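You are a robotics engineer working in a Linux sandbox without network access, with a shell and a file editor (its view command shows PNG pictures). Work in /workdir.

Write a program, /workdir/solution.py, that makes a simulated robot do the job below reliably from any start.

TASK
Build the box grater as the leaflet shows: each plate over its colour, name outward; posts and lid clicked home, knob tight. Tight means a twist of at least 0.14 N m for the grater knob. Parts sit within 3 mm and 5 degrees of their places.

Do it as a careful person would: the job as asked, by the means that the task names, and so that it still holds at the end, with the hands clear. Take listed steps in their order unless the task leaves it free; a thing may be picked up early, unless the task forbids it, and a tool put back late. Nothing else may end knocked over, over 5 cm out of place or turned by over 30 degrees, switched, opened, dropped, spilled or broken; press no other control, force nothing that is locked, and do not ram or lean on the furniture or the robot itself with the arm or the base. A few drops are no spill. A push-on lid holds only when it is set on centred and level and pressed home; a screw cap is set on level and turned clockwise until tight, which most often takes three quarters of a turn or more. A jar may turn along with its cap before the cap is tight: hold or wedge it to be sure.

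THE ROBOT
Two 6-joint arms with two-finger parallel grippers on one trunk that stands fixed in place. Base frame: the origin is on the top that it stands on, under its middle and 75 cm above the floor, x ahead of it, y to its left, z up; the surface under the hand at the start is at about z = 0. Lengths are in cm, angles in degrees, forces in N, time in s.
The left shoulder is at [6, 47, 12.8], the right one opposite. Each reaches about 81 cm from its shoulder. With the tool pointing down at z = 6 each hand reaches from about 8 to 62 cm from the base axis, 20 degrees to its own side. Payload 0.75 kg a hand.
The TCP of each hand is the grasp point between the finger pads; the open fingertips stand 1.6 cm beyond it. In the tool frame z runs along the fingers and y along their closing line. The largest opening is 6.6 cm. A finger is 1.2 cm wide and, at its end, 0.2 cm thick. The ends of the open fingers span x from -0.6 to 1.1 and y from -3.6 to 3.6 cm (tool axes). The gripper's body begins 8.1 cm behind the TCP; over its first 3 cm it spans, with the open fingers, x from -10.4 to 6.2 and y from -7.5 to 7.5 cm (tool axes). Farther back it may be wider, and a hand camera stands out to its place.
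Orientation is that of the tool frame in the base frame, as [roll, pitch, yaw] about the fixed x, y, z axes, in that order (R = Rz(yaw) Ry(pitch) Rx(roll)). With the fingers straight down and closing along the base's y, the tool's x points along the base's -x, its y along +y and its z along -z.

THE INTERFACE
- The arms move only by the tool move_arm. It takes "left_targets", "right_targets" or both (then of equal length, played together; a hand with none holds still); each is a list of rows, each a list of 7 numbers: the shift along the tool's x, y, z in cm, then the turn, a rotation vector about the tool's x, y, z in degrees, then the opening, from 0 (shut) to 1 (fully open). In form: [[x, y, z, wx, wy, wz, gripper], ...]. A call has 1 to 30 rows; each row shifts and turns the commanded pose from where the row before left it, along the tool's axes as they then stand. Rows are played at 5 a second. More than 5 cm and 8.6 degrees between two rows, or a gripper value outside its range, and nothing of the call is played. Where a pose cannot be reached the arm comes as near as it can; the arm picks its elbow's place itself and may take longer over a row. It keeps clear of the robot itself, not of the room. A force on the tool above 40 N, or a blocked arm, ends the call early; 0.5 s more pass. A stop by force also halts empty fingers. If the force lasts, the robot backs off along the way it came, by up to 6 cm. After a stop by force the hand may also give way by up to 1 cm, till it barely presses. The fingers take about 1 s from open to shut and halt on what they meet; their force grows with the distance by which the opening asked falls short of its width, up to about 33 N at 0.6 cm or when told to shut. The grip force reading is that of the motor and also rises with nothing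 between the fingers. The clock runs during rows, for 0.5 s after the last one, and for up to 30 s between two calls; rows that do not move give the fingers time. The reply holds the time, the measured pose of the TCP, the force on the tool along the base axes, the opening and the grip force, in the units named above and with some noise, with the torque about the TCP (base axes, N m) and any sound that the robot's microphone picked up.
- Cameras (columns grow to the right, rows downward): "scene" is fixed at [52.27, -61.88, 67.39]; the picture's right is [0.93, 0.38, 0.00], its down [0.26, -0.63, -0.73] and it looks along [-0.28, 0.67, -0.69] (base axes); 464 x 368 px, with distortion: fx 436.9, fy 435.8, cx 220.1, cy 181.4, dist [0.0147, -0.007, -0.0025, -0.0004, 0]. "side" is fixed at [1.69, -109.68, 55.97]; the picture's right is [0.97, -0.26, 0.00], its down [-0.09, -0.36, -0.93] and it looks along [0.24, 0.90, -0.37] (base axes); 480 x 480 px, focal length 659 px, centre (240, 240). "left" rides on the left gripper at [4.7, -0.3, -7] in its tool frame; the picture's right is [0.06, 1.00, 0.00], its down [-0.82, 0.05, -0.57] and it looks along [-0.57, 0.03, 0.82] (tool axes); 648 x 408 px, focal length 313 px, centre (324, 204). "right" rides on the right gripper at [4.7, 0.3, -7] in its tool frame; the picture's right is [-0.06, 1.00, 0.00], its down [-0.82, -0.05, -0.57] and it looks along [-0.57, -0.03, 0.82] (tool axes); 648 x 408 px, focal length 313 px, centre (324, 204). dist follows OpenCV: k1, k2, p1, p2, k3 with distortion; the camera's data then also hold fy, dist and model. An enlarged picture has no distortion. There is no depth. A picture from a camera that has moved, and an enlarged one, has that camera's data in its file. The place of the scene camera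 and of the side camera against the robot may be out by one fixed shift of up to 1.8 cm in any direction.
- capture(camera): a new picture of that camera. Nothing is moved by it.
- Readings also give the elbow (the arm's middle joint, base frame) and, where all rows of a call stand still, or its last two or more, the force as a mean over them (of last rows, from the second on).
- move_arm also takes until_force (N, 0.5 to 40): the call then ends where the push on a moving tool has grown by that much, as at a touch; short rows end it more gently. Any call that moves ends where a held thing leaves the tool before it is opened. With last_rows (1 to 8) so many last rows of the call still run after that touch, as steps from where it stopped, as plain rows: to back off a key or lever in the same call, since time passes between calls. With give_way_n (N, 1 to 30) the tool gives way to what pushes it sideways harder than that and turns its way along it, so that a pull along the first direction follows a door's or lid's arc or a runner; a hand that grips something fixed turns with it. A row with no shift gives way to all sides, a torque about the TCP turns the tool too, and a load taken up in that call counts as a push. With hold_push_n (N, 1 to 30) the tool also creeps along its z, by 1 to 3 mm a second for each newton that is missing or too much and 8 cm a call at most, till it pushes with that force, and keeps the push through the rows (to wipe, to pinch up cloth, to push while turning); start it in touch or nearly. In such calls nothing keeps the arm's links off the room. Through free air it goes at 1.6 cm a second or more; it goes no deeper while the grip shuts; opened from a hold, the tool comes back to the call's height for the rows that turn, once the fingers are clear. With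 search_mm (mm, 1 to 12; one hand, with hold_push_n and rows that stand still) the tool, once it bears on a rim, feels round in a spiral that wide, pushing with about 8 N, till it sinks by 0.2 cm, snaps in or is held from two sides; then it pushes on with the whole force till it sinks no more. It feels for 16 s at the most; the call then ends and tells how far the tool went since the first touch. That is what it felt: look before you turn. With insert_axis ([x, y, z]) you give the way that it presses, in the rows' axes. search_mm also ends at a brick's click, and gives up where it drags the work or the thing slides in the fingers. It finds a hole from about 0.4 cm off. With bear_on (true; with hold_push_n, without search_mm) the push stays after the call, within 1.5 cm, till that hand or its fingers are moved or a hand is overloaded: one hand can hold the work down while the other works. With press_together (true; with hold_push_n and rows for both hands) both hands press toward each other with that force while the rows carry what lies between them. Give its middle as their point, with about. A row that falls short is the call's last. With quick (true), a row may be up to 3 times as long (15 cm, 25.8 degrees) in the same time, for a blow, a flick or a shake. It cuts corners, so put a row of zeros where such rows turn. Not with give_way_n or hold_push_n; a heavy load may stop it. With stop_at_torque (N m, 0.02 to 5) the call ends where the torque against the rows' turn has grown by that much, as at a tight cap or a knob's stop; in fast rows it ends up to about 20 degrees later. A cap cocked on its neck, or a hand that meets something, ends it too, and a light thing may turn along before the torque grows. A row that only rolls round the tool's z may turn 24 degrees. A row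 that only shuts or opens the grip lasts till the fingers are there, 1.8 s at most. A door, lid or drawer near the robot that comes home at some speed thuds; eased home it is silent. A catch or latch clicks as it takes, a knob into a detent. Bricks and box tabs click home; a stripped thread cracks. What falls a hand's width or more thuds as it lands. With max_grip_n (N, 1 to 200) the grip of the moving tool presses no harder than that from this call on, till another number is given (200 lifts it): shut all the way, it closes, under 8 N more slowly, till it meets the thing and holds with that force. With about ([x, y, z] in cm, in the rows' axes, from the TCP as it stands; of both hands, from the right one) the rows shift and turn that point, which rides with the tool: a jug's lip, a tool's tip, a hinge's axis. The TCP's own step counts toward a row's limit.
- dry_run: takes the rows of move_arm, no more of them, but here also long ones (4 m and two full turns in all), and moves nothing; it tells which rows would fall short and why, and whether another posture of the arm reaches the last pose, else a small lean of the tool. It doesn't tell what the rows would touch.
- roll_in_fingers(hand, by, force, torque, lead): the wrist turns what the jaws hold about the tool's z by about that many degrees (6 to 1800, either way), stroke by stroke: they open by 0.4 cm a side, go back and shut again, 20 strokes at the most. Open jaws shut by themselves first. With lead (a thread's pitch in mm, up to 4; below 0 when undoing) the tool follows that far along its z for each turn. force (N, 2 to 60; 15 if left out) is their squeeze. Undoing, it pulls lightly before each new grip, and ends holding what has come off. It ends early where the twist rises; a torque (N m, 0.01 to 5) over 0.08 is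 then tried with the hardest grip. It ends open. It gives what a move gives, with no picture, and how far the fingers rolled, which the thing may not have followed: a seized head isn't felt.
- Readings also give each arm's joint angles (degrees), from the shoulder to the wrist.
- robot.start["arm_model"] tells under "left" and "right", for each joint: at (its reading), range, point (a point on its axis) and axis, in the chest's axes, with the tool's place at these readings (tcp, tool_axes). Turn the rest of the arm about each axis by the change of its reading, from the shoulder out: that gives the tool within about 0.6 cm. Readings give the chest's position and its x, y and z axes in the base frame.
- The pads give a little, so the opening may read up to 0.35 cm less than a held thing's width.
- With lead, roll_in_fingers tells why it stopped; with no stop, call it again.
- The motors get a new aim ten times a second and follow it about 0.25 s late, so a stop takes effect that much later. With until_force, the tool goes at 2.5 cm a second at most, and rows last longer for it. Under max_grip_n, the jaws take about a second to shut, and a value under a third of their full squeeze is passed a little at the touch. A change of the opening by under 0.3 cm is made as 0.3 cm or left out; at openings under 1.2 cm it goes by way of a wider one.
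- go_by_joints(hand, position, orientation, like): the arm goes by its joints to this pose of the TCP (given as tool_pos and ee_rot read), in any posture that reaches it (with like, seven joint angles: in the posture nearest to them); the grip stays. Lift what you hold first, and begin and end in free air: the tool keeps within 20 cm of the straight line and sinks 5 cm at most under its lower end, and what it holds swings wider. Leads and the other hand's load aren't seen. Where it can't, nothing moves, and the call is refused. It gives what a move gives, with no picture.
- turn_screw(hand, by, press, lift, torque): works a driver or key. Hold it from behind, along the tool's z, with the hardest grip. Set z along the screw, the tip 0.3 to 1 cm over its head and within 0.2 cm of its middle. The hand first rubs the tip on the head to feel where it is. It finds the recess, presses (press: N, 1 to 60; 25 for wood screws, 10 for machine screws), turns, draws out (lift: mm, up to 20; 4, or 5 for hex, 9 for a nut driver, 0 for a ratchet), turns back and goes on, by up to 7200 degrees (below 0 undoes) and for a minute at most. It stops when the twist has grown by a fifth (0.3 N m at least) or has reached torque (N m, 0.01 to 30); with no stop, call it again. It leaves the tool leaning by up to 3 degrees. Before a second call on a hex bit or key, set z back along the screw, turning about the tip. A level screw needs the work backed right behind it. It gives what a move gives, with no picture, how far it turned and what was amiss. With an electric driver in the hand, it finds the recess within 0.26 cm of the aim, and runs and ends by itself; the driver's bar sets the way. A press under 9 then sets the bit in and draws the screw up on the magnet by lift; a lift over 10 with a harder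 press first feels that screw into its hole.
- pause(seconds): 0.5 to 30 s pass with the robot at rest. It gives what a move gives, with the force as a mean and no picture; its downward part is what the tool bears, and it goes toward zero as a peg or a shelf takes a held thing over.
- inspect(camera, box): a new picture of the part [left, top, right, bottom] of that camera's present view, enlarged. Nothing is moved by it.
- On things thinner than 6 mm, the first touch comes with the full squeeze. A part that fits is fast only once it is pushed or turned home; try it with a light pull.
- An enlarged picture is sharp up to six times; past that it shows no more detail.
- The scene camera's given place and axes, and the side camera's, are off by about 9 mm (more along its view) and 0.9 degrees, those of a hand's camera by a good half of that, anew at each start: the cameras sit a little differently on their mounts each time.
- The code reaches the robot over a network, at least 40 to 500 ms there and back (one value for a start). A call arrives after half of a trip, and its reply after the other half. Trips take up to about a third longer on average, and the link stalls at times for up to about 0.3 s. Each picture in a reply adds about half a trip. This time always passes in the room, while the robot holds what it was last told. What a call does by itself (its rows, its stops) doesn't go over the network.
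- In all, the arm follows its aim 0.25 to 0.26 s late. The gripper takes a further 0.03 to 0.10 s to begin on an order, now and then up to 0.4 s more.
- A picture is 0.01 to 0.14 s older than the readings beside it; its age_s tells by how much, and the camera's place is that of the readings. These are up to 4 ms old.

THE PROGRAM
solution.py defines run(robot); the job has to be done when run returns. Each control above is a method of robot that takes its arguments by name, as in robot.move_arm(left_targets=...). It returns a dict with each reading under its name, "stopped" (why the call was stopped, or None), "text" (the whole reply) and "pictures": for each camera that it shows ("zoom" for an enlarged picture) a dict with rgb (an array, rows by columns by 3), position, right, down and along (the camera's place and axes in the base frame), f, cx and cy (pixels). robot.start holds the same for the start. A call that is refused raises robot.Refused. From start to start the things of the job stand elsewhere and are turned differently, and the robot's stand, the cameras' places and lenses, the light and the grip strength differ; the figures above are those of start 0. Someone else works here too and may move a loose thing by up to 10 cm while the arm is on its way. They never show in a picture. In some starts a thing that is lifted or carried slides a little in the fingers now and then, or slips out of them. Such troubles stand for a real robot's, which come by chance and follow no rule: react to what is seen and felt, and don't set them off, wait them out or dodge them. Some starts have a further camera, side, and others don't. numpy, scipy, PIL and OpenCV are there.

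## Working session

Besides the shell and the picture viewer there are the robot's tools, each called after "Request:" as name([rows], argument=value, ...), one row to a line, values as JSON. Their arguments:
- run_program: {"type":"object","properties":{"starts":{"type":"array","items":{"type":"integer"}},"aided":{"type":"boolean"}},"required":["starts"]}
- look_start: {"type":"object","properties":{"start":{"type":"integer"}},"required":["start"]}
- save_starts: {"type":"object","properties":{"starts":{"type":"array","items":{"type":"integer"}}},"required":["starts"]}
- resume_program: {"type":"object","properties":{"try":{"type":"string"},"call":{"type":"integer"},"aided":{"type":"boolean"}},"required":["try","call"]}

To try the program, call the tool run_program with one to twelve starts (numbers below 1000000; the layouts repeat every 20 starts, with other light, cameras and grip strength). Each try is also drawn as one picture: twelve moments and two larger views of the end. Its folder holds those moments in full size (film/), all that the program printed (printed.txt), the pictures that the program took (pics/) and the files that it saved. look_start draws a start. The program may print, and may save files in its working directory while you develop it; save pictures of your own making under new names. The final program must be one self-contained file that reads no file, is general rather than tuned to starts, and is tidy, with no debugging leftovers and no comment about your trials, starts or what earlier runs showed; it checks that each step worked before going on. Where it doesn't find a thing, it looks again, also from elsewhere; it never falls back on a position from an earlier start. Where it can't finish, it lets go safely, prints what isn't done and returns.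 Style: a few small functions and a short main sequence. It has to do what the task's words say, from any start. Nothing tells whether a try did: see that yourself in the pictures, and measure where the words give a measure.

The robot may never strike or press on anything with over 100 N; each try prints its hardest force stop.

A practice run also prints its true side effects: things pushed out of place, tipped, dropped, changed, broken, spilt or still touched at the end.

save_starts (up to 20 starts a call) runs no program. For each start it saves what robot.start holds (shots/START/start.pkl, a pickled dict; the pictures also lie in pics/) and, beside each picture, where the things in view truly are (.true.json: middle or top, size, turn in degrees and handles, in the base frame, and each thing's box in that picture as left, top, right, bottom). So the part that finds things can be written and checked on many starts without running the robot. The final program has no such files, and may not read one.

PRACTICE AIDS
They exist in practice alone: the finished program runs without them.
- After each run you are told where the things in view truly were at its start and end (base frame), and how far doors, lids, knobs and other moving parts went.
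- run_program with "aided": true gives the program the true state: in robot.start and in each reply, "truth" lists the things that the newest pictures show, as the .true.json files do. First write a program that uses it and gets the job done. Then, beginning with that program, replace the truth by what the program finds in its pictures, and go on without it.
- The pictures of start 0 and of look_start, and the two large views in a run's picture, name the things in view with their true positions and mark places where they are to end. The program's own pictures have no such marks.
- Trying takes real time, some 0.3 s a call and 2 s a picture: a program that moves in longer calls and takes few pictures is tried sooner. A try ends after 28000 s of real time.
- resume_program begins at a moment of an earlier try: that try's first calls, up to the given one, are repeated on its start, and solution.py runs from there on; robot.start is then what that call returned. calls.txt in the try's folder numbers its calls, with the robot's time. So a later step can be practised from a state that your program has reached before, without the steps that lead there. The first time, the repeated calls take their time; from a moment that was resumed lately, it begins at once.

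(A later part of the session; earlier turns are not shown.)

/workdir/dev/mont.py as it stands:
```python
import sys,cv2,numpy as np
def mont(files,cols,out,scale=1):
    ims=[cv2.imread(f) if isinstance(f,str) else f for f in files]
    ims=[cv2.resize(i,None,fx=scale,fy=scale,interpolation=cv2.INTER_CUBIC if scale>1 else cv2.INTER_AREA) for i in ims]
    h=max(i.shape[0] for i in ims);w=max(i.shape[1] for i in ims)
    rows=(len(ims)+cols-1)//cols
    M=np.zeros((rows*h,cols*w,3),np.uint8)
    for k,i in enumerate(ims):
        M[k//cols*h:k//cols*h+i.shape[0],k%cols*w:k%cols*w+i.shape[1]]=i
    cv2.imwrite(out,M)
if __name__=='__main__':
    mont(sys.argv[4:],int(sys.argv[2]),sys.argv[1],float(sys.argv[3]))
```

```bash
cd /workdir; cat > solution.py <<'E'
import os,sys,time
import numpy as np
def run(robot):
    print(os.getcwd(), os.listdir('.'), sys.version, os.path.exists('/workdir/dev'), os.cpu_count())
    print([a for a in dir(robot) if not a.startswith('_')])
    r=robot.inspect(camera='side',box=[300,100,480,380]); print(r['text']); print({k:v for k,v in r['pictures']['zoom'].items() if k!='rgb'}, r['pictures']['zoom']['rgb'].shape)
    r=robot.inspect(camera='scene',box=[230,30,464,230]); print(r['text']); print({k:v for k,v in r['pictures']['zoom'].items() if k!='rgb'}, r['pictures']['zoom']['rgb'].shape)
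    r=robot.inspect(camera='scene',box=[170,210,300,320]); print({k:v for k,v in r['pictures']['zoom'].items() if k!='rgb'}, r['pictures']['zoom']['rgb'].shape)
    r=robot.inspect(camera='scene',box=[80,110,240,280]); print({k:v for k,v in r['pictures']['zoom'].items() if k!='rgb'}, r['pictures']['zoom']['rgb'].shape)
    r=robot.inspect(camera='scene',box=[85,130,135,180])
    r=robot.inspect(camera='scene',box=[280,210,430,368])
    r=robot.inspect(camera='left',box=[0,0,648,408]); print({k:v for k,v in r['pictures']['zoom'].items() if k!='rgb'}, r['pictures']['zoom']['rgb'].shape)
    r=robot.capture(camera='left'); print(r['text'], r.keys())
    r=robot.move_arm(left_targets=[[0,0,-3,0,0,0,1]]*3,right_targets=[[0,0,-3,0,0,0,1]]*3); print(r['text'], r.keys(), r['pictures'].keys())
    r=robot.dry_run(left_targets=[[0,0,-30,0,0,0,1]]*3); print(r['text'], r.keys())
E
```

```text
(no output)
```

Request:
run_program(starts=[4])

```text
start 4: the program ran to its end; ended at 3 s after 10 calls; force stops 0; side effects: none; picture: runs/002_start4/film.png
truly, at the start (base frame, cm): grater base middle [31.8, -5.8, 1.5], turned -88.0 degrees; coarse grating plate middle [37.9, -26.2, 7.3], turned -93.0 degrees; medium grating plate middle [25.9, -25.6, 7.3], turned -93.0 degrees; fine grating plate middle [43.9, -26.4, 7.3], turned -93.0 degrees; zest grating plate middle [31.9, -25.9, 7.3], turned -93.0 degrees; grooved post middle [42.7, 22.3, 8.8], turned -89.0 degrees; grooved post middle [42.7, 17.3, 8.8], turned -89.0 degrees; grooved post middle [42.8, 12.3, 8.8], turned -89.0 degrees; grooved post middle [42.8, 7.3, 8.8], turned -89.0 degrees; grater lid middle [29.3, 10.6, 3.0], turned -89.0 degrees; grater knob middle [40.4, 34.8, 1.9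], turned 104.0 degrees; grater plate board middle [35.0, -30.0, 1.4], turned -93.0 degrees; grater frame board middle [34.3, 14.7, 1.4], turned -89.0 degrees; grater leaflet middle [61.7, -10.6, 13.3], turned -92.0 degrees
truly, at the end (base frame, cm): grater base middle [31.8, -5.8, 1.5], turned -88.0 degrees; coarse grating plate middle [37.9, -26.2, 7.3], turned -93.0 degrees; medium grating plate middle [25.9, -25.6, 7.3], turned -93.0 degrees; fine grating plate middle [43.9, -26.4, 7.3], turned -93.0 degrees; zest grating plate middle [31.9, -25.9, 7.3], turned -93.0 degrees; grooved post middle [42.7, 22.3, 8.8], turned -89.0 degrees; grooved post middle [42.7, 17.3, 8.8], turned -89.0 degrees; grooved post middle [42.8, 12.3, 8.8], turned -89.0 degrees; grooved post middle [42.8, 7.3, 8.8], turned -89.0 degrees; grater lid middle [29.3, 10.6, 3.0], turned -89.0 degrees; grater knob middle [40.4, 34.8, 1.9], turned 104.0 degrees; grater frame board middle [34.3, 14.7, 1.4], turned -89.0 degrees; grater plate board middle [35.0, -30.0, 1.4], turned -93.0 degrees; grater leaflet middle [61.7, -10.6, 13.3], turned -92.0 degrees
([-19.91, -39.86,  72.28]), 'right': array([ 0.5808, -0.8141,  0.    ]), 'down': array([-0.5317, -0.3794, -0.7572]), 'along': array([ 0.6164,  0.4398, -0.6532]), 'f': 1759.5, 'cx': 181.4, 'cy': -97.2, 'age_s': 0.13} (374, 464, 3)
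{'position': array([-19.91, -39.86,  72.28]), 'right': array([ 0.5808, -0.8141,  0.    ]), 'down': array([-0.5317, -0.3794, -0.7572]), 'along': array([ 0.6164,  0.4398, -0.6532]), 'f': 1139.8, 'cx': 363.5, 'cy': 156.7, 'age_s': 0.117} (374, 464, 3)
{'position': array([29.41,  8.92, 29.1 ]), 'right': array([-0.0528,  0.9984,  0.0175]), 'down': array([0.8257, 0.0337, 0.5631]), 'along': array([ 0.5616,  0.0443, -0.8262]), 'f': 313.2, 'cx': 324.0, 'cy': 204.0, 'age_s': 0.095} (408, 648, 3)
taken dict_keys(['stopped', 'text', 'taken', 'pictures'])
time: 3.1
left_tool_pos: [33.98, 9.38, 30.38]
left_ee_rot: [179.0, -0.8, 179.6]
left_force: [-5.7, 6.4, -4.7]
left_torque: [0.01, -0.02, 0.02]
left_opening: 6.6
left_gripper_force: 0.2
left_joint angles: [53.4, 36.1, 0.0, 19.8, 0.1, 125.4, 52.9]
left_elbow: [19.41, 28.99, 33.49]
left hand out of reach, approached as far as the arm can: row 3 (row 3: joint 5 at its end (1 is at the shoulder); short by 0.8 cm and 0.0 degrees)
right_tool_pos: [37.92, -22.94, 31.18]
right_ee_rot: [-179.3, -0.9, -179.8]
right_force: [-6.6, -4.8, -5.3]
right_torque: [0.03, 0.01, -0.02]
right_opening: 6.6
right_gripper_force: 0.0
right_joint angles: [37.0, 12.3, 0.0, 57.6, 0.0, 111.2, 36.8]
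right_elbow: [15.79, -39.6, 40.78]
left joints allow a turn about the tool's z of: [220.0, -120.0]
right joints allow a turn about the tool's z of: [130.0, -210.0]
chest position: [0.01, 0.01, 12.8]
chest axes: [[1.0, 0.0, 0.0], [0.0, 1.0, 0.0], [0.0, 0.0, 1.0]] dict_keys(['stopped', 'text', 'time', 'left_tool_pos', 'left_ee_rot', 'left_force', 'left_torque', 'left_opening', 'left_gripper_force', 'left_joint angles', 'left_elbow', 'left hand out of reach, approached as far as the arm can', 'right_tool_pos', 'right_ee_rot', 'right_force', 'right_torque', 'right_opening', 'right_gripper_force', 'right_joint angles', 'right_elbow', "left joints allow a turn about the tool's z of", "right joints allow a turn about the tool's z of", 'chest position', 'chest axes', 'pictures']) dict_keys([])
left hand would fall short: row 1, 2, 3 (row 1: joint 5 at its end (1 is at the shoulder); short by 29.9 cm and 0.0 degrees; no clear posture reaches the last pose from here) dict_keys(['stopped', 'text', 'left hand would fall short', 'pictures'])
```

```bash
cd /workdir; ls runs/002_start4 runs/002_start4/*/; head -c 1800 runs/002_start4/printed.txt; cat runs/002_start4/calls.txt;  python3 dev/mont.py dev/m1.png 3 1.3 runs/002_start4/pics/*zoom*.png
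```

```text
runs/002_start4:
calls.txt
film
film.png
pics
printed.txt
solution.py

runs/002_start4/film/:
00_0s.png
01_0s.png
02_0s.png
03_0s.png
04_0s.png
05_0s.png
06_3s.png
07_3s.png
08_3s.png
09_3s.png
10_3s.png
11_3s.png

runs/002_start4/pics/:
000_left.json
000_left.png
000_right.json
000_right.png
000_scene.json
000_scene.png
000_side.json
000_side.png
001_zoom.json
001_zoom.png
002_zoom.json
002_zoom.png
003_zoom.json
003_zoom.png
004_zoom.json
004_zoom.png
005_zoom.json
005_zoom.png
006_zoom.json
006_zoom.png
007_zoom.json
007_zoom.png
008_left.json
008_left.png
/workdir/runs/002_start4 ['.link', 'solution.py', 'printed.txt', 'pics'] 3.13.15 (main, Aug  5 2026, 12:25:43) [GCC 15.3.0] True 2
['Refused', 'start']
1.71 times; it has an f, cx and cy of its own
{'position': array([ -22.73, -140.42,   60.78]), 'right': array([ 0.9266, -0.3761,  0.    ]), 'down': array([-0.1014, -0.2499, -0.9629]), 'along': array([ 0.3622,  0.8922, -0.2697]), 'f': 1130.4, 'cx': 68.6, 'cy': 240.0, 'age_s': 0.109} (480, 480, 3)
1.87 times; it has an f, cx and cy of its own
{'position': array([-19.91, -39.86,  72.28]), 'right': array([ 0.5808, -0.8141,  0.    ]), 'down': array([-0.5317, -0.3794, -0.7572]), 'along': array([ 0.6164,  0.4398, -0.6532]), 'f': 970.3, 'cx': 8.0, 'cy': 282.3, 'age_s': 0.124} (374, 464, 3)
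{'position': array([-19.91, -39.86,  72.28]), 'right': array([ 0.5808, -0.8141,  0.    ]), 'down': array([-0.5317, -0.3794, -0.7572]), 'along': array([ 0.6164,  0.4398, -0.6532]), 'f': 1759.5, 'cx': 181.4, 'cy': -97.2, 'age_s': 0.13} (374, 464, 3)
{'position': array([-19.91, -39.86,  72.28]), 'right': array([ 0.5808, -0.8141,  0.    ]), 'down': array([-0.5317, -0.3794, -0.7572]), 'along': array([ 0.6164,  0.4398, -0.6532]), 'f': 1139.8, 'cx': 363.5, 'cy': 156.7, 'age_s': 0.117} (374, 464, 3)
{'position': array([29.41,  8.92, 29.1 ]), 'right': array([-0.0528,  0.9984,  0.0175]), 'down': array([0.8257, 0.0337, 0.5631]), 'along': array([ 0.5616,  0.0443, -0.8262]), 'f': 313.2, 'cx': 324.0, 'cy': 204.0, 'age_s': 0.095} (408, 648, 3)
taken dict_keys(['stopped', 'text', 'taken', 'pictures'])
time: 3.1
left_tool_pos: [33.98, 9.38, 30.38]
left_ee_rot: [179.0, -0.8, 179.6]
left_force: [-5.7, 6.4, -4.7]
left_torque: [0.01, -0.02, 0.02]
left_opening: 6.6
left_gripper_force: 0.2
left_joint angles: [53.4, 36.1, 0.0, 19.8, 0.1, 125.4, 52.9]
left_elbow: [19.1 0.1 s inspect
2 0.3 s inspect
3 0.6 s inspect
4 0.8 s inspect
5 1.0 s inspect
6 1.3 s inspect
7 1.6 s inspect
8 1.8 s capture
9 3.1 s move_arm
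10 3.3 s dry_run
```

View /workdir/dev/m1.png

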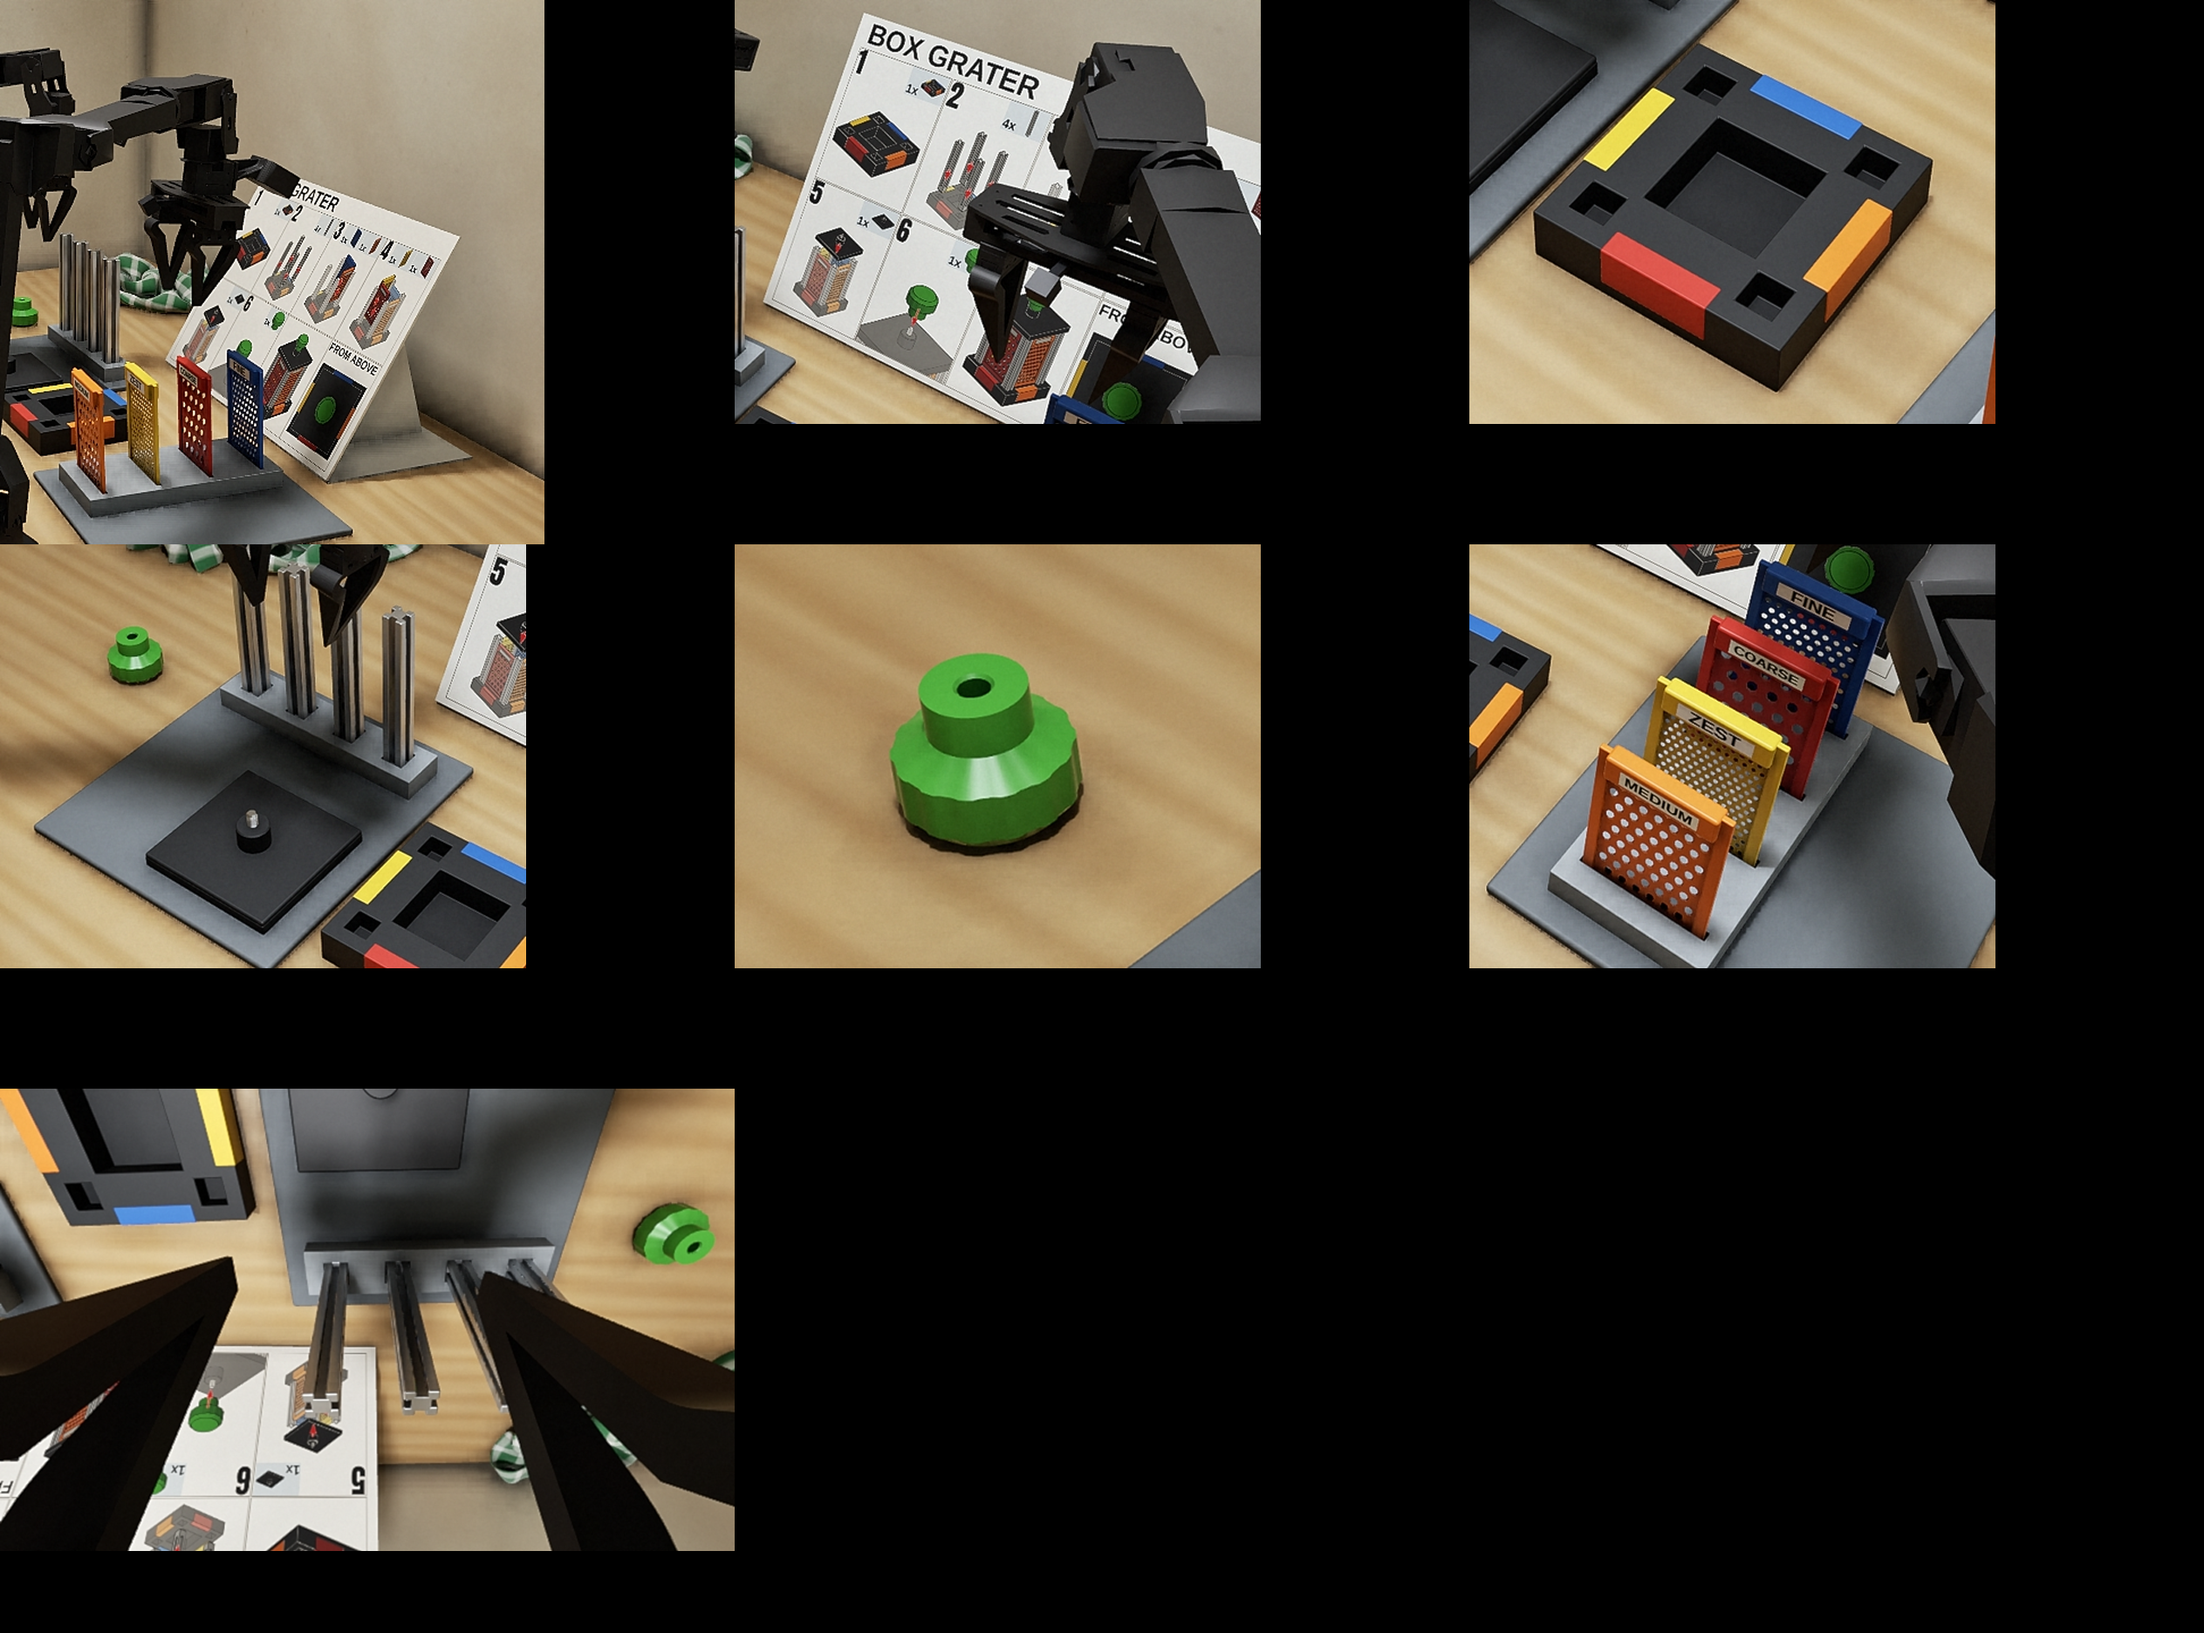

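```bash
cd /workdir; cat > dev/kin.py <<'E'
import numpy as np
from scipy.spatial.transform import Rotation as Rot
def rot(v): return Rot.from_rotvec(np.asarray(v,float),degrees=True).as_matrix()
def rvec(R): return Rot.from_matrix(R).as_rotvec(degrees=True)
def pose(p=(0,0,0),R=None):
    T=np.eye(4); T[:3,3]=p
    if R is not None: T[:3,:3]=R
    return T
inv=np.linalg.inv
def unit(v): v=np.asarray(v,float); return v/np.linalg.norm(v)
def frame(z,x):
    z=unit(z); x=unit(np.asarray(x,float)-np.dot(x,z)*z); return np.c_[x,np.cross(z,x),z]
def down(yaw=0,tilt=0):
    "tool down, camera side towards azimuth yaw; tilt>0 leans the fingers towards the camera side"
    return rot([0,0,yaw])@rot([0,-tilt,0])@np.diag([1.,-1,-1])
class Kin:
    def __init__(s,start,side):
        m=start['arm_model'][side]; k=[0,1,3,4,5,6]
        c=np.array(start['chest position'])
        s.q0=np.array(m['at'])[k]; s.lim=np.array(m['range'])[k]
        s.P=np.array(m['point'])[k]+c; s.A=np.array([unit(a) for a in np.array(m['axis'])[k]])
        s.T0=pose(np.array(m['tcp'])+c,Rot.from_matrix(np.array(m['tool_axes']).T).as_matrix())
    def fk(s,q,jac=False):
        T=np.eye(4); P=[];A=[]
        for p,a,d in zip(s.P,s.A,q-s.q0):
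            P.append(T[:3,:3]@p+T[:3,3]);A.append(T[:3,:3]@a)
            R=rot(a*d); T=T@pose(p-R@p,R)
        T=T@s.T0
        if not jac: return T
        P=np.array(P);A=np.array(A)
        return T,np.r_[np.cross(A,T[:3,3]-P).T*np.pi/180,A.T],P
    def ik(s,T,q,n=40):
        q=np.array(q,float)
        for i in range(n):
            F,J,_=s.fk(q,True)
            e=np.r_[T[:3,3]-F[:3,3],rvec(T[:3,:3]@F[:3,:3].T)]
            if np.abs(e).max()<.01: return q,True
            d=np.linalg.solve(J.T@J+1e-4*np.eye(6),J.T@e)
            q=q+d*min(1,25/np.abs(d).max())
        return q,False
E
cat > dev/t1.py <<'E'
import pickle,sys; sys.path.insert(0,'dev')
from kin import *
np.set_printoptions(precision=2,suppress=True,linewidth=150)
d=pickle.load(open('shots/0/start.pkl','rb'))
for side in ['left','right']:
    K=Kin(d,side)
    T,J,P=K.fk(np.zeros(6),True); print(side,T,P,J[3:].T,sep='\n')
    print(K.fk(K.q0), Rot.from_euler('xyz',d[side+'_ee_rot'],degrees=True).as_matrix())
E
python3 dev/t1.py
```

```text
left
[[ 1.    0.   -0.   11.95]
 [-0.    1.    0.   47.01]
 [ 0.   -0.    1.   92.75]
 [ 0.    0.    0.    1.  ]]
[[ 6.   47.    7.97]
 [ 6.   47.   12.77]
 [11.95 47.   42.77]
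 [11.95 47.   62.78]
 [11.96 47.   72.77]
 [11.96 47.   83.25]]
[[ 0.  0. -1.]
 [ 0.  1.  0.]
 [ 0.  1.  0.]
 [ 0. -0. -1.]
 [ 0.  1. -0.]
 [ 0. -0. -1.]]
[[-1.    0.01 -0.01 34.97]
 [ 0.01  1.    0.02  4.2 ]
 [ 0.01  0.02 -1.   21.99]
 [ 0.    0.    0.    1.  ]] [[-1.    0.01 -0.01]
 [ 0.01  1.    0.02]
 [ 0.01  0.02 -1.  ]]
right
[[  1.    -0.    -0.    11.96]
 [  0.     1.     0.   -46.99]
 [  0.    -0.     1.    92.75]
 [  0.     0.     0.     1.  ]]
[[  6.   -47.     7.97]
 [  6.   -47.    12.77]
 [ 11.96 -47.    42.78]
 [ 11.96 -47.    62.77]
 [ 11.96 -46.99  72.78]
 [ 11.97 -47.    83.25]]
[[ 0.  0.  1.]
 [ 0.  1.  0.]
 [ 0.  1.  0.]
 [-0.  0.  1.]
 [ 0.  1. -0.]
 [ 0.  0.  1.]]
[[ -1.    -0.01  -0.01  30.32]
 [ -0.01   1.    -0.02 -18.17]
 [  0.01  -0.02  -1.    26.89]
 [  0.     0.     0.     1.  ]] [[-1.   -0.01 -0.01]
 [-0.01  1.   -0.02]
 [ 0.01 -0.02 -1.  ]]
```

```bash
cd /workdir; cat > dev/lib.py <<'E'
import numpy as np, pickle
from scipy.spatial.transform import Rotation as Rot
np.set_printoptions(precision=2,suppress=True,linewidth=170)
inv=np.linalg.inv
def rot(v): return Rot.from_rotvec(np.asarray(v,float),degrees=True).as_matrix()
def rvec(R): return Rot.from_matrix(R).as_rotvec(degrees=True)
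def pose(p=(0,0,0),R=None):
    T=np.eye(4); T[:3,3]=p
    if R is not None: T[:3,:3]=R
    return T
def unit(v): v=np.asarray(v,float); return v/np.linalg.norm(v)
def frame(z,x):
    z=unit(z); x=unit(np.asarray(x,float)-np.dot(x,z)*z); return np.c_[x,np.cross(z,x),z]
def down(yaw=180,tilt=0):
    "tool down, camera side towards azimuth yaw; tilt>0 leans the fingers away from the camera side"
    return rot([0,0,yaw])@rot([0,tilt,0])@np.diag([1.,-1,-1])
LIM=np.array([[-175,175],[-104,70],[2,178],[-175,175],[-105,126],[-175,175.]])
SH={'left':np.array([6,47,12.8]),'right':np.array([6,-47,12.8])}
def ik(side,T,flip=False):
    w=T[:3,3]-19.98*T[:3,2]-SH[side]
    q1=np.degrees(np.arctan2(w[1],w[0])); r=np.hypot(w[0],w[1]); D=np.hypot(r,w[2]); a=np.hypot(5.95,30); o=np.degrees(np.arctan2(5.95,30))
    c=(D*D-a*a-900)/(60*a)
    if abs(c)>1: return None
    e=np.arccos(c); q3=np.degrees(e)+o
    q2=np.degrees(np.arctan2(r,w[2])-np.arctan2(30*np.sin(e),a+30*c))-o
    M=(rot([0,0,q1])@rot([0,q2+q3,0])).T@T[:3,:3]
    q4,q5,q6=Rot.from_matrix(M).as_euler('ZYZ',degrees=True)
    if flip: q4,q5,q6=q4%360-180,-q5,q6%360-180
    s=1 if side=='right' else -1
    return np.array([s*q1,q2,q3,s*q4,q5,s*q6])
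def fk(side,q,pts=False):
    s=1 if side=='right' else -1
    A=pose(SH[side],rot([0,0,s*q[0]])@rot([0,q[1],0]))@pose([5.95,0,30],rot([0,q[2],0]))
    B=A@pose([0,0,30],rot([0,0,s*q[3]])@rot([0,q[4],0])@rot([0,0,s*q[5]]))
    T=B@pose([0,0,19.98])
    return (T,A[:3,3],B[:3,3]) if pts else T
def margin(side,T,flip=False):
    q=ik(side,T,flip)
    return -99 if q is None else min((q-LIM[:,0]).min(),(LIM[:,1]-q).min())
def rd(r,side): return pose(r[side+'_tool_pos'],Rot.from_euler('xyz',r[side+'_ee_rot'],degrees=True).as_matrix())
def rows(A,B,g,step=3.,turn=7.,n=None):
    d=B[:3,3]-A[:3,3]; w=rvec(A[:3,:3].T@B[:3,:3])
    n=n or max(1,int(np.ceil(max(np.linalg.norm(d)/step,np.linalg.norm(w)/turn))))
    return [[*((A[:3,:3]@rot(w*i/n)).T@d/n),*(w/n),g] for i in range(n)]
class Arm:
    def __init__(s,robot,side):
        s.robot=robot; s.side=side; s.g=1.; s.take(robot.start)
    def take(s,r):
        s.r=r; s.T=rd(r,s.side); s.q=np.array(r[s.side+'_joint angles'])[[0,1,3,4,5,6]]; s.F=np.array(r[s.side+'_force']); return r
    def play(s,R,**k):
        R=[[float(x) for x in r] for r in R]
        for i in range(0,len(R),30):
            r=s.take(s.robot.move_arm(**{s.side+'_targets':R[i:i+30]},**k))
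            if r['stopped']: print('stopped',r['stopped']); break
        for key in r:
            if 'reach' in key or 'sound' in key or 'hear' in key: print(key,r[key])
        return r
    def go(s,T,step=3.,**k): return s.play(rows(s.T,T,s.g,step),**k)
    def err(s,T): return np.r_[T[:3,3]-s.T[:3,3],rvec(T[:3,:3]@s.T[:3,:3].T)]
    def grip(s,g,**k): s.g=g; return s.play([[0,0,0,0,0,0,g]],**k)
def cam(p): return pose(p['position'],Rot.from_matrix(np.c_[p['right'],p['down'],p['along']]).as_matrix())
def proj(p,X,C=None):
    C=cam(p) if C is None else C
    x=(np.atleast_2d(X)-C[:3,3])@C[:3,:3]
    return x[:,:2]/x[:,2:]*p['f']+[p['cx'],p['cy']]
def truth(r,name): return [t for t in r['truth'] if name in t['name']]
E
cat > solution.py <<'E'
import sys; sys.path.insert(0,'/workdir/dev')
from lib import *
def run(robot):
    L=Arm(robot,'left'); R=Arm(robot,'right')
    print(R.q, ik('right',R.T), L.q, ik('left',L.T))
    L.go(pose([25,28,25],down(180)))
    T=pose([31,-8,24],down(180))
    for i in range(6):
        R.go(T); print('it',i,R.err(T),R.F)
    for ax in range(3):
        for st,n in ((.1,8),(-.1,12),(.1,8)):
            out=[]
            for i in range(n):
                p=R.T[:3,3].copy(); r=[0]*6+[1]; r[ax]=st
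                R.play([r]); out.append(R.T[:3,3]-p)
            print('ax',ax,st); print(np.array(out).T)
    r=robot.inspect(camera='scene',box=[230,30,464,260])
    r=robot.inspect(camera='scene',box=[340,60,464,200])
    r=robot.inspect(camera='side',box=[330,170,480,370])
    r=robot.capture(camera='right')
E
```

```text
(no output)
```

Request:
run_program(starts=[4])

```text
start 4: the program ran to its end; ended at 82 s after 95 calls; force stops 0; side effects: none; picture: runs/003_start4/film.png
truly, at the start (base frame, cm): grater base middle [31.8, -5.8, 1.5], turned -88.0 degrees; coarse grating plate middle [37.9, -26.2, 7.3], turned -93.0 degrees; medium grating plate middle [25.9, -25.6, 7.3], turned -93.0 degrees; fine grating plate middle [43.9, -26.4, 7.3], turned -93.0 degrees; zest grating plate middle [31.9, -25.9, 7.3], turned -93.0 degrees; grooved post middle [42.7, 22.3, 8.8], turned -89.0 degrees; grooved post middle [42.7, 17.3, 8.8], turned -89.0 degrees; grooved post middle [42.8, 12.3, 8.8], turned -89.0 degrees; grooved post middle [42.8, 7.3, 8.8], turned -89.0 degrees; grater lid middle [29.3, 10.6, 3.0], turned -89.0 degrees; grater knob middle [40.4, 34.8, 1.9], turned 104.0 degrees; grater plate board middle [35.0, -30.0, 1.4], turned -93.0 degrees; grater frame board middle [34.3, 14.7, 1.4], turned -89.0 degrees; grater leaflet middle [61.7, -10.6, 13.3], turned -92.0 degrees
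truly, at the end (base frame, cm): grater base middle [31.8, -5.8, 1.5], turned -88.0 degrees; coarse grating plate middle [37.9, -26.2, 7.3], turned -93.0 degrees; medium grating plate middle [25.9, -25.6, 7.3], turned -93.0 degrees; fine grating plate middle [43.9, -26.4, 7.3], turned -93.0 degrees; zest grating plate middle [31.9, -25.9, 7.3], turned -93.0 degrees; grooved post middle [42.7, 22.3, 8.8], turned -89.0 degrees; grooved post middle [42.7, 17.3, 8.8], turned -89.0 degrees; grooved post middle [42.8, 12.3, 8.8], turned -89.0 degrees; grooved post middle [42.8, 7.3, 8.8], turned -89.0 degrees; grater lid middle [29.3, 10.6, 3.0], turned -89.0 degrees; grater knob middle [40.4, 34.8, 1.9], turned 104.0 degrees; grater frame board middle [34.3, 14.7, 1.4], turned -89.0 degrees; grater plate board middle [35.0, -30.0, 1.4], turned -93.0 degrees; grater leaflet middle [61.7, -10.6, 13.3], turned -92.0 degrees
[37.   8.7 80.2  0.  92.3 36.7] [37.03  8.76 80.09  0.04 92.37 36.72] [53.4 24.1 57.7  0.1 99.6 52.9] [53.34 24.13 57.7   0.06 99.6  52.94]
it 0 [-0.11  0.23 -0.01  0.5   0.2  -0.1 ] [-4.8 -9.  -4.8]
it 1 [-0.09  0.05 -0.03  0.1   0.1   0.  ] [-3.3 -6.8 -4.4]
it 2 [-0.13 -0.05 -0.04 -0.1   0.2   0.2 ] [-0.9 -2.6  0.3]
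it 3 [-0.05 -0.15 -0.04 -0.3   0.3   0.2 ] [2.9 4.  3.9]
it 4 [ 0.07 -0.12  0.16 -0.   -0.1   0.1 ] [2.7 5.  3. ]
it 5 [ 0.12 -0.01  0.15  0.3  -0.3   0.1 ] [2.3 3.9 1.9]
ax 0 0.1
[[-0.01 -0.02 -0.02 -0.11 -0.11 -0.02 -0.21 -0.04]
 [-0.01 -0.03  0.02  0.02  0.06 -0.05  0.04 -0.01]
 [ 0.   -0.05 -0.08 -0.11 -0.04 -0.09 -0.1   0.  ]]
ax 0 -0.1
[[-0.01 -0.01 -0.02 -0.01 -0.01  0.02  0.01  0.04  0.11  0.18  0.08  0.09]
 [-0.01  0.01 -0.03 -0.04 -0.01  0.05  0.    0.03 -0.04 -0.07  0.04  0.03]
 [ 0.01  0.01  0.01  0.01  0.04  0.13  0.15  0.19  0.01  0.01  0.    0.04]]
ax 0 0.1
[[ 0.01  0.01  0.01  0.01  0.   -0.04 -0.02 -0.01]
 [ 0.    0.01  0.02  0.02  0.   -0.04 -0.02 -0.03]
 [ 0.01  0.    0.   -0.01  0.   -0.2  -0.1  -0.19]]
ax 1 0.1
[[-0.12 -0.04 -0.12 -0.02  0.02 -0.03  0.04  0.  ]
 [ 0.06 -0.03  0.06  0.04  0.1   0.08  0.1   0.08]
 [-0.01  0.    0.08  0.09  0.26  0.11  0.02 -0.04]]
ax 1 -0.1
[[-0.05  0.01  0.   -0.01 -0.04 -0.04  0.   -0.08 -0.02 -0.04  0.02 -0.03]
 [ 0.03  0.04  0.    0.   -0.06 -0.04 -0.01 -0.14 -0.03 -0.08 -0.13 -0.09]
 [ 0.01  0.   -0.1  -0.01 -0.29 -0.21  0.01 -0.01  0.    0.03  0.01  0.03]]
ax 1 0.1
[[ 0.    0.   -0.02  0.01  0.02  0.03  0.06  0.04]
 [-0.01  0.   -0.03  0.    0.06  0.01  0.09  0.05]
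 [ 0.01  0.01 -0.04  0.02  0.27  0.3   0.03 -0.1 ]]
ax 2 0.1
[[ 0.01  0.04  0.03  0.01  0.    0.01  0.02 -0.03]
 [ 0.06  0.09  0.04  0.02  0.02 -0.02  0.04  0.01]
 [-0.03  0.03 -0.07 -0.03 -0.02 -0.29 -0.01 -0.27]]
ax 2 -0.1
[[-0.01 -0.04 -0.04 -0.04  0.02  0.   -0.02  0.    0.   -0.01 -0.01 -0.03]
 [ 0.   -0.09 -0.05 -0.05  0.02  0.01 -0.02  0.   -0.01 -0.03 -0.01  0.02]
 [-0.01  0.   -0.01  0.09  0.29  0.02  0.17  0.1   0.13  0.07  0.05  0.26]]
ax 2 0.1
[[ 0.    0.06  0.07  0.    0.01 -0.01 -0.02  0.02]
 [ 0.01  0.1   0.08  0.02  0.01  0.01  0.01  0.  ]
 [ 0.    0.01 -0.03 -0.1  -0.07 -0.21 -0.14 -0.13]]
```

```bash
cd /workdir; d=$(ls -d runs/* | tail -1); cat $d/printed.txt; ls $d/pics
```

```text
[37.   8.7 80.2  0.  92.3 36.7] [37.03  8.76 80.09  0.04 92.37 36.72] [53.4 24.1 57.7  0.1 99.6 52.9] [53.34 24.13 57.7   0.06 99.6  52.94]
it 0 [-0.11  0.23 -0.01  0.5   0.2  -0.1 ] [-4.8 -9.  -4.8]
it 1 [-0.09  0.05 -0.03  0.1   0.1   0.  ] [-3.3 -6.8 -4.4]
it 2 [-0.13 -0.05 -0.04 -0.1   0.2   0.2 ] [-0.9 -2.6  0.3]
it 3 [-0.05 -0.15 -0.04 -0.3   0.3   0.2 ] [2.9 4.  3.9]
it 4 [ 0.07 -0.12  0.16 -0.   -0.1   0.1 ] [2.7 5.  3. ]
it 5 [ 0.12 -0.01  0.15  0.3  -0.3   0.1 ] [2.3 3.9 1.9]
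ax 0 0.1
[[-0.01 -0.02 -0.02 -0.11 -0.11 -0.02 -0.21 -0.04]
 [-0.01 -0.03  0.02  0.02  0.06 -0.05  0.04 -0.01]
 [ 0.   -0.05 -0.08 -0.11 -0.04 -0.09 -0.1   0.  ]]
ax 0 -0.1
[[-0.01 -0.01 -0.02 -0.01 -0.01  0.02  0.01  0.04  0.11  0.18  0.08  0.09]
 [-0.01  0.01 -0.03 -0.04 -0.01  0.05  0.    0.03 -0.04 -0.07  0.04  0.03]
 [ 0.01  0.01  0.01  0.01  0.04  0.13  0.15  0.19  0.01  0.01  0.    0.04]]
ax 0 0.1
[[ 0.01  0.01  0.01  0.01  0.   -0.04 -0.02 -0.01]
 [ 0.    0.01  0.02  0.02  0.   -0.04 -0.02 -0.03]
 [ 0.01  0.    0.   -0.01  0.   -0.2  -0.1  -0.19]]
ax 1 0.1
[[-0.12 -0.04 -0.12 -0.02  0.02 -0.03  0.04  0.  ]
 [ 0.06 -0.03  0.06  0.04  0.1   0.08  0.1   0.08]
 [-0.01  0.    0.08  0.09  0.26  0.11  0.02 -0.04]]
ax 1 -0.1
[[-0.05  0.01  0.   -0.01 -0.04 -0.04  0.   -0.08 -0.02 -0.04  0.02 -0.03]
 [ 0.03  0.04  0.    0.   -0.06 -0.04 -0.01 -0.14 -0.03 -0.08 -0.13 -0.09]
 [ 0.01  0.   -0.1  -0.01 -0.29 -0.21  0.01 -0.01  0.    0.03  0.01  0.03]]
ax 1 0.1
[[ 0.    0.   -0.02  0.01  0.02  0.03  0.06  0.04]
 [-0.01  0.   -0.03  0.    0.06  0.01  0.09  0.05]
 [ 0.01  0.01 -0.04  0.02  0.27  0.3   0.03 -0.1 ]]
ax 2 0.1
[[ 0.01  0.04  0.03  0.01  0.    0.01  0.02 -0.03]
 [ 0.06  0.09  0.04  0.02  0.02 -0.02  0.04  0.01]
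 [-0.03  0.03 -0.07 -0.03 -0.02 -0.29 -0.01 -0.27]]
ax 2 -0.1
[[-0.01 -0.04 -0.04 -0.04  0.02  0.   -0.02  0.    0.   -0.01 -0.01 -0.03]
 [ 0.   -0.09 -0.05 -0.05  0.02  0.01 -0.02  0.   -0.01 -0.03 -0.01  0.02]
 [-0.01  0.   -0.01  0.09  0.29  0.02  0.17  0.1   0.13  0.07  0.05  0.26]]
ax 2 0.1
[[ 0.    0.06  0.07  0.    0.01 -0.01 -0.02  0.02]
 [ 0.01  0.1   0.08  0.02  0.01  0.01  0.01  0.  ]
 [ 0.    0.01 -0.03 -0.1  -0.07 -0.21 -0.14 -0.13]]
000_left.json
000_left.png
000_right.json
000_right.png
000_scene.json
000_scene.png
000_side.json
000_side.png
107_zoom.json
107_zoom.png
108_zoom.json
108_zoom.png
109_zoom.json
109_zoom.png
110_right.json
110_right.png
```

```bash
cd /workdir; d=$(ls -d runs/* | tail -1); python3 dev/mont.py dev/m1.png 2 1.3 $d/pics/1*.png
```

```text
(no output)
```

View /workdir/dev/m1.png

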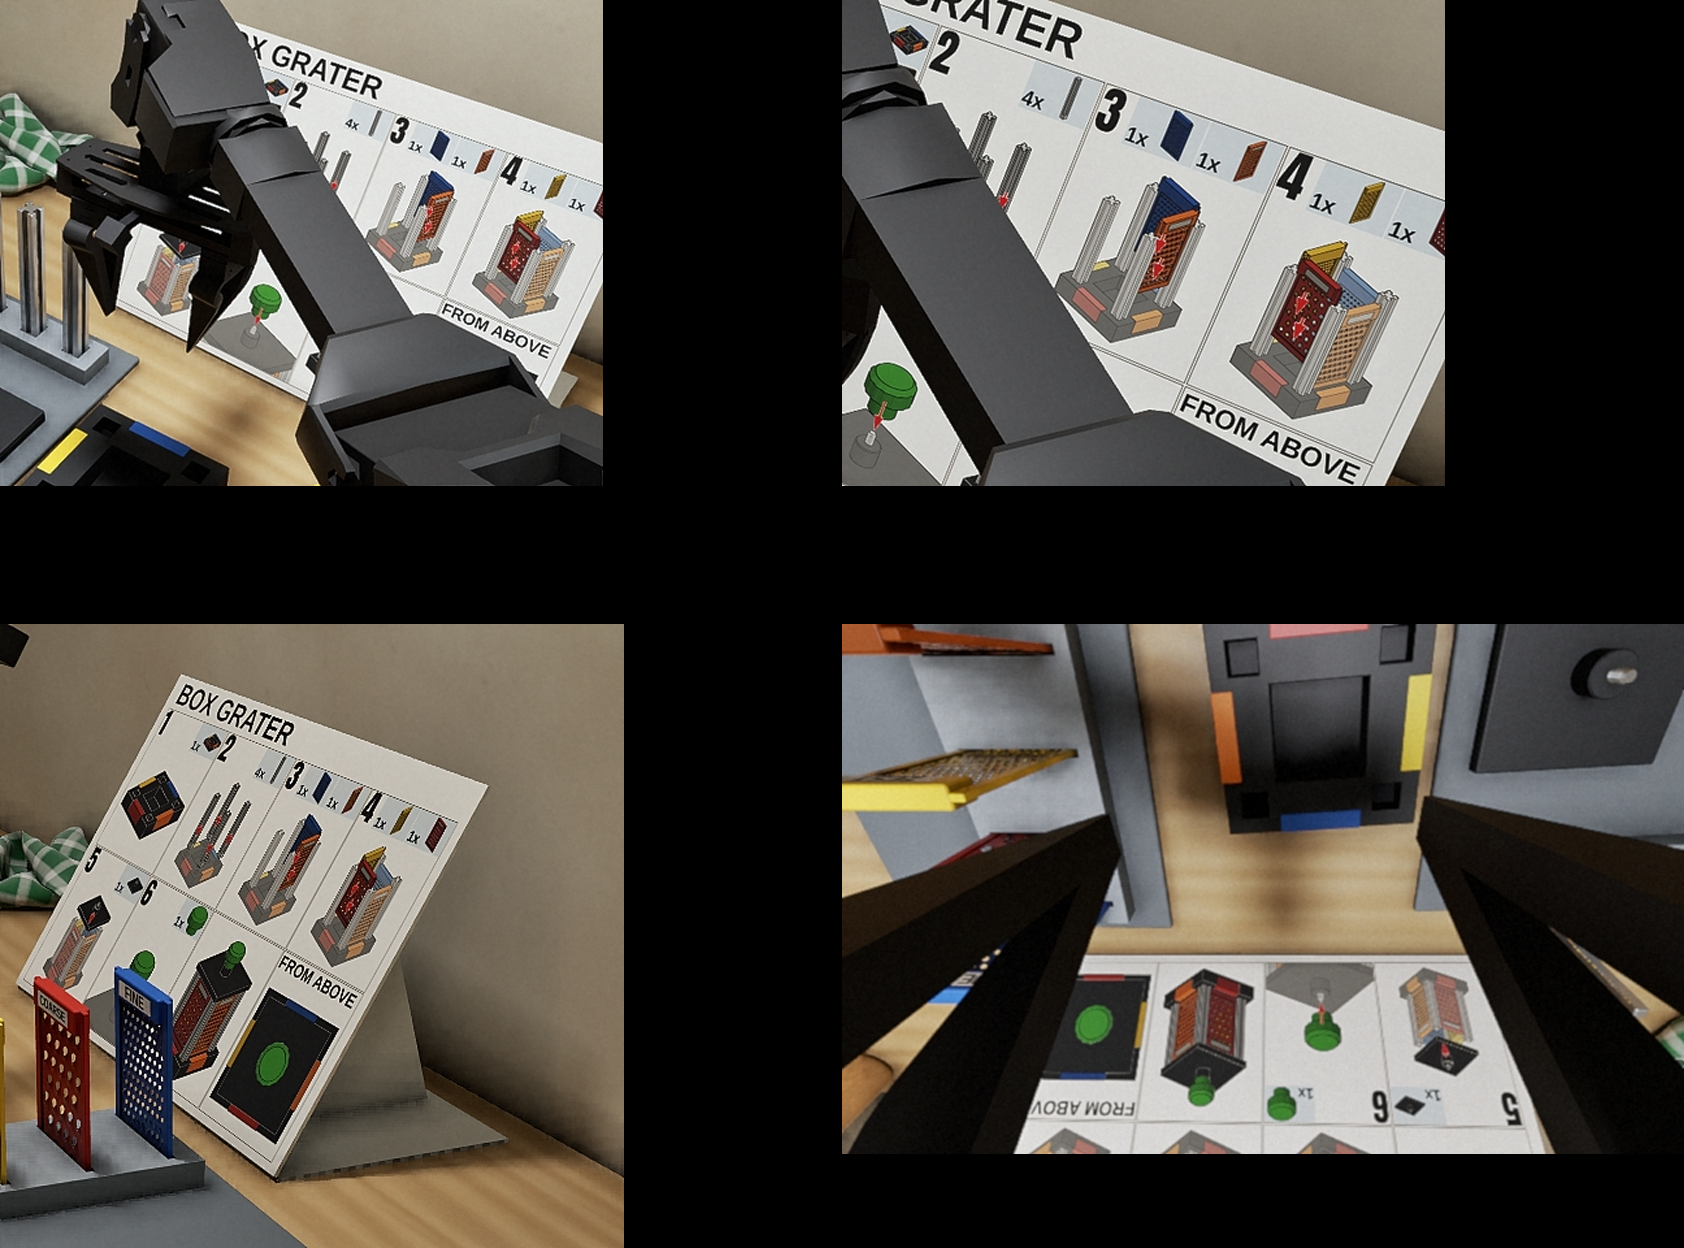

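```bash
cd /workdir; cat > solution.py <<'E'
import sys; sys.path.insert(0,'/workdir/dev')
from lib import *
def run(robot):
    A={s:Arm(robot,s) for s in ('left','right')}
    C={s:pose(A[s].T[:3,3],down(180)) for s in A}
    log=[]
    def go(Ts,tag,still=2):
        n=max(len(rows(C[s],Ts[s],1)) for s in A)
        r=robot.move_arm(**{s+'_targets':[[float(x) for x in w] for w in rows(C[s],Ts[s],1,n=n)+[[0]*6+[1]]*still] for s in A})
        if r['stopped']: print(r['text'])
        for s in A: A[s].take(r); C[s]=Ts[s]
        r.pop('pictures'); log.append((tag,dict(C),r))
    go(dict(C),'still')
    go({s:pose(C[s][:3,3]+[0,0,3],down(180)) for s in A},'up')
    for k,(pl,pr) in enumerate([(pose([28,16,24],down(180)),pose([30,-14,24],down(180))),(pose([22,25,20],down(150,20)),pose([25,-25,28],down(240,35))),(pose([22,18,32],down(100,50)),pose([20,-22,25],down(150,-20)))]):
        P={'left':pl,'right':pr}
        go(P,'move')
        u={s:ik(s,P[s]) for s in A}
        for st,n in ((.25,8),(-.25,14),(.25,12),(-3,1),(3,1),(-3,1),(-1,1),(2,1)):
            for i in range(n):
                for s in A: u[s]=u[s]+st
                go({s:fk(s,u[s]) for s in A},k)
    pickle.dump(log,open('log.pkl','wb'))
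E
cat > dev/t2.py <<'E'
import sys,glob; sys.path.insert(0,'dev')
from lib import *
import cv2
log=pickle.load(open(sorted(glob.glob('runs/*/log.pkl'))[-1],'rb'))
def jac(side,q):
    T=fk(side,q); J=np.zeros((6,6))
    for j in range(6):
        d=np.zeros(6); d[j]=.01; U=fk(side,q+d)
        J[:,j]=np.r_[U[:3,3]-T[:3,3],rvec(U[:3,:3]@T[:3,:3].T)]/.01
    return J
for side in ('left','right'):
  for tag,C,r in log:
    if side=='left' and tag!=0: continue
    if tag==1: continue
    u=ik(side,C[side]); q=ik(side,rd(r,side)); J=jac(side,q)
    tau=J[:3].T@np.array(r[side+'_force'])*180/np.pi/100+J[3:].T@np.array(r[side+'_torque'])
    print(side[0],tag,u-q,tau)
E
```

```text
(no output)
```

Request:
run_program(starts=[4])

```text
start 4: the program ran to its end; ended at 162 s after 122 calls; force stops 0; side effects: none; picture: runs/004_start4/film.png
truly, at the start (base frame, cm): grater base middle [31.8, -5.8, 1.5], turned -88.0 degrees; coarse grating plate middle [37.9, -26.2, 7.3], turned -93.0 degrees; medium grating plate middle [25.9, -25.6, 7.3], turned -93.0 degrees; fine grating plate middle [43.9, -26.4, 7.3], turned -93.0 degrees; zest grating plate middle [31.9, -25.9, 7.3], turned -93.0 degrees; grooved post middle [42.7, 22.3, 8.8], turned -89.0 degrees; grooved post middle [42.7, 17.3, 8.8], turned -89.0 degrees; grooved post middle [42.8, 12.3, 8.8], turned -89.0 degrees; grooved post middle [42.8, 7.3, 8.8], turned -89.0 degrees; grater lid middle [29.3, 10.6, 3.0], turned -89.0 degrees; grater knob middle [40.4, 34.8, 1.9], turned 104.0 degrees; grater plate board middle [35.0, -30.0, 1.4], turned -93.0 degrees; grater frame board middle [34.3, 14.7, 1.4], turned -89.0 degrees; grater leaflet middle [61.7, -10.6, 13.3], turned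 -92.0 degrees
truly, at the end (base frame, cm): grater base middle [31.8, -5.8, 1.5], turned -88.0 degrees; coarse grating plate middle [37.9, -26.2, 7.3], turned -93.0 degrees; medium grating plate middle [25.9, -25.6, 7.3], turned -93.0 degrees; fine grating plate middle [43.9, -26.4, 7.3], turned -93.0 degrees; zest grating plate middle [31.9, -25.9, 7.3], turned -93.0 degrees; grooved post middle [42.7, 22.3, 8.8], turned -89.0 degrees; grooved post middle [42.7, 17.3, 8.8], turned -89.0 degrees; grooved post middle [42.8, 12.3, 8.8], turned -89.0 degrees; grooved post middle [42.8, 7.3, 8.8], turned -89.0 degrees; grater lid middle [29.3, 10.6, 3.0], turned -89.0 degrees; grater knob middle [40.4, 34.8, 1.9], turned 104.0 degrees; grater plate board middle [35.0, -30.0, 1.4], turned -93.0 degrees; grater frame board middle [34.3, 14.7, 1.4], turned -89.0 degrees
```

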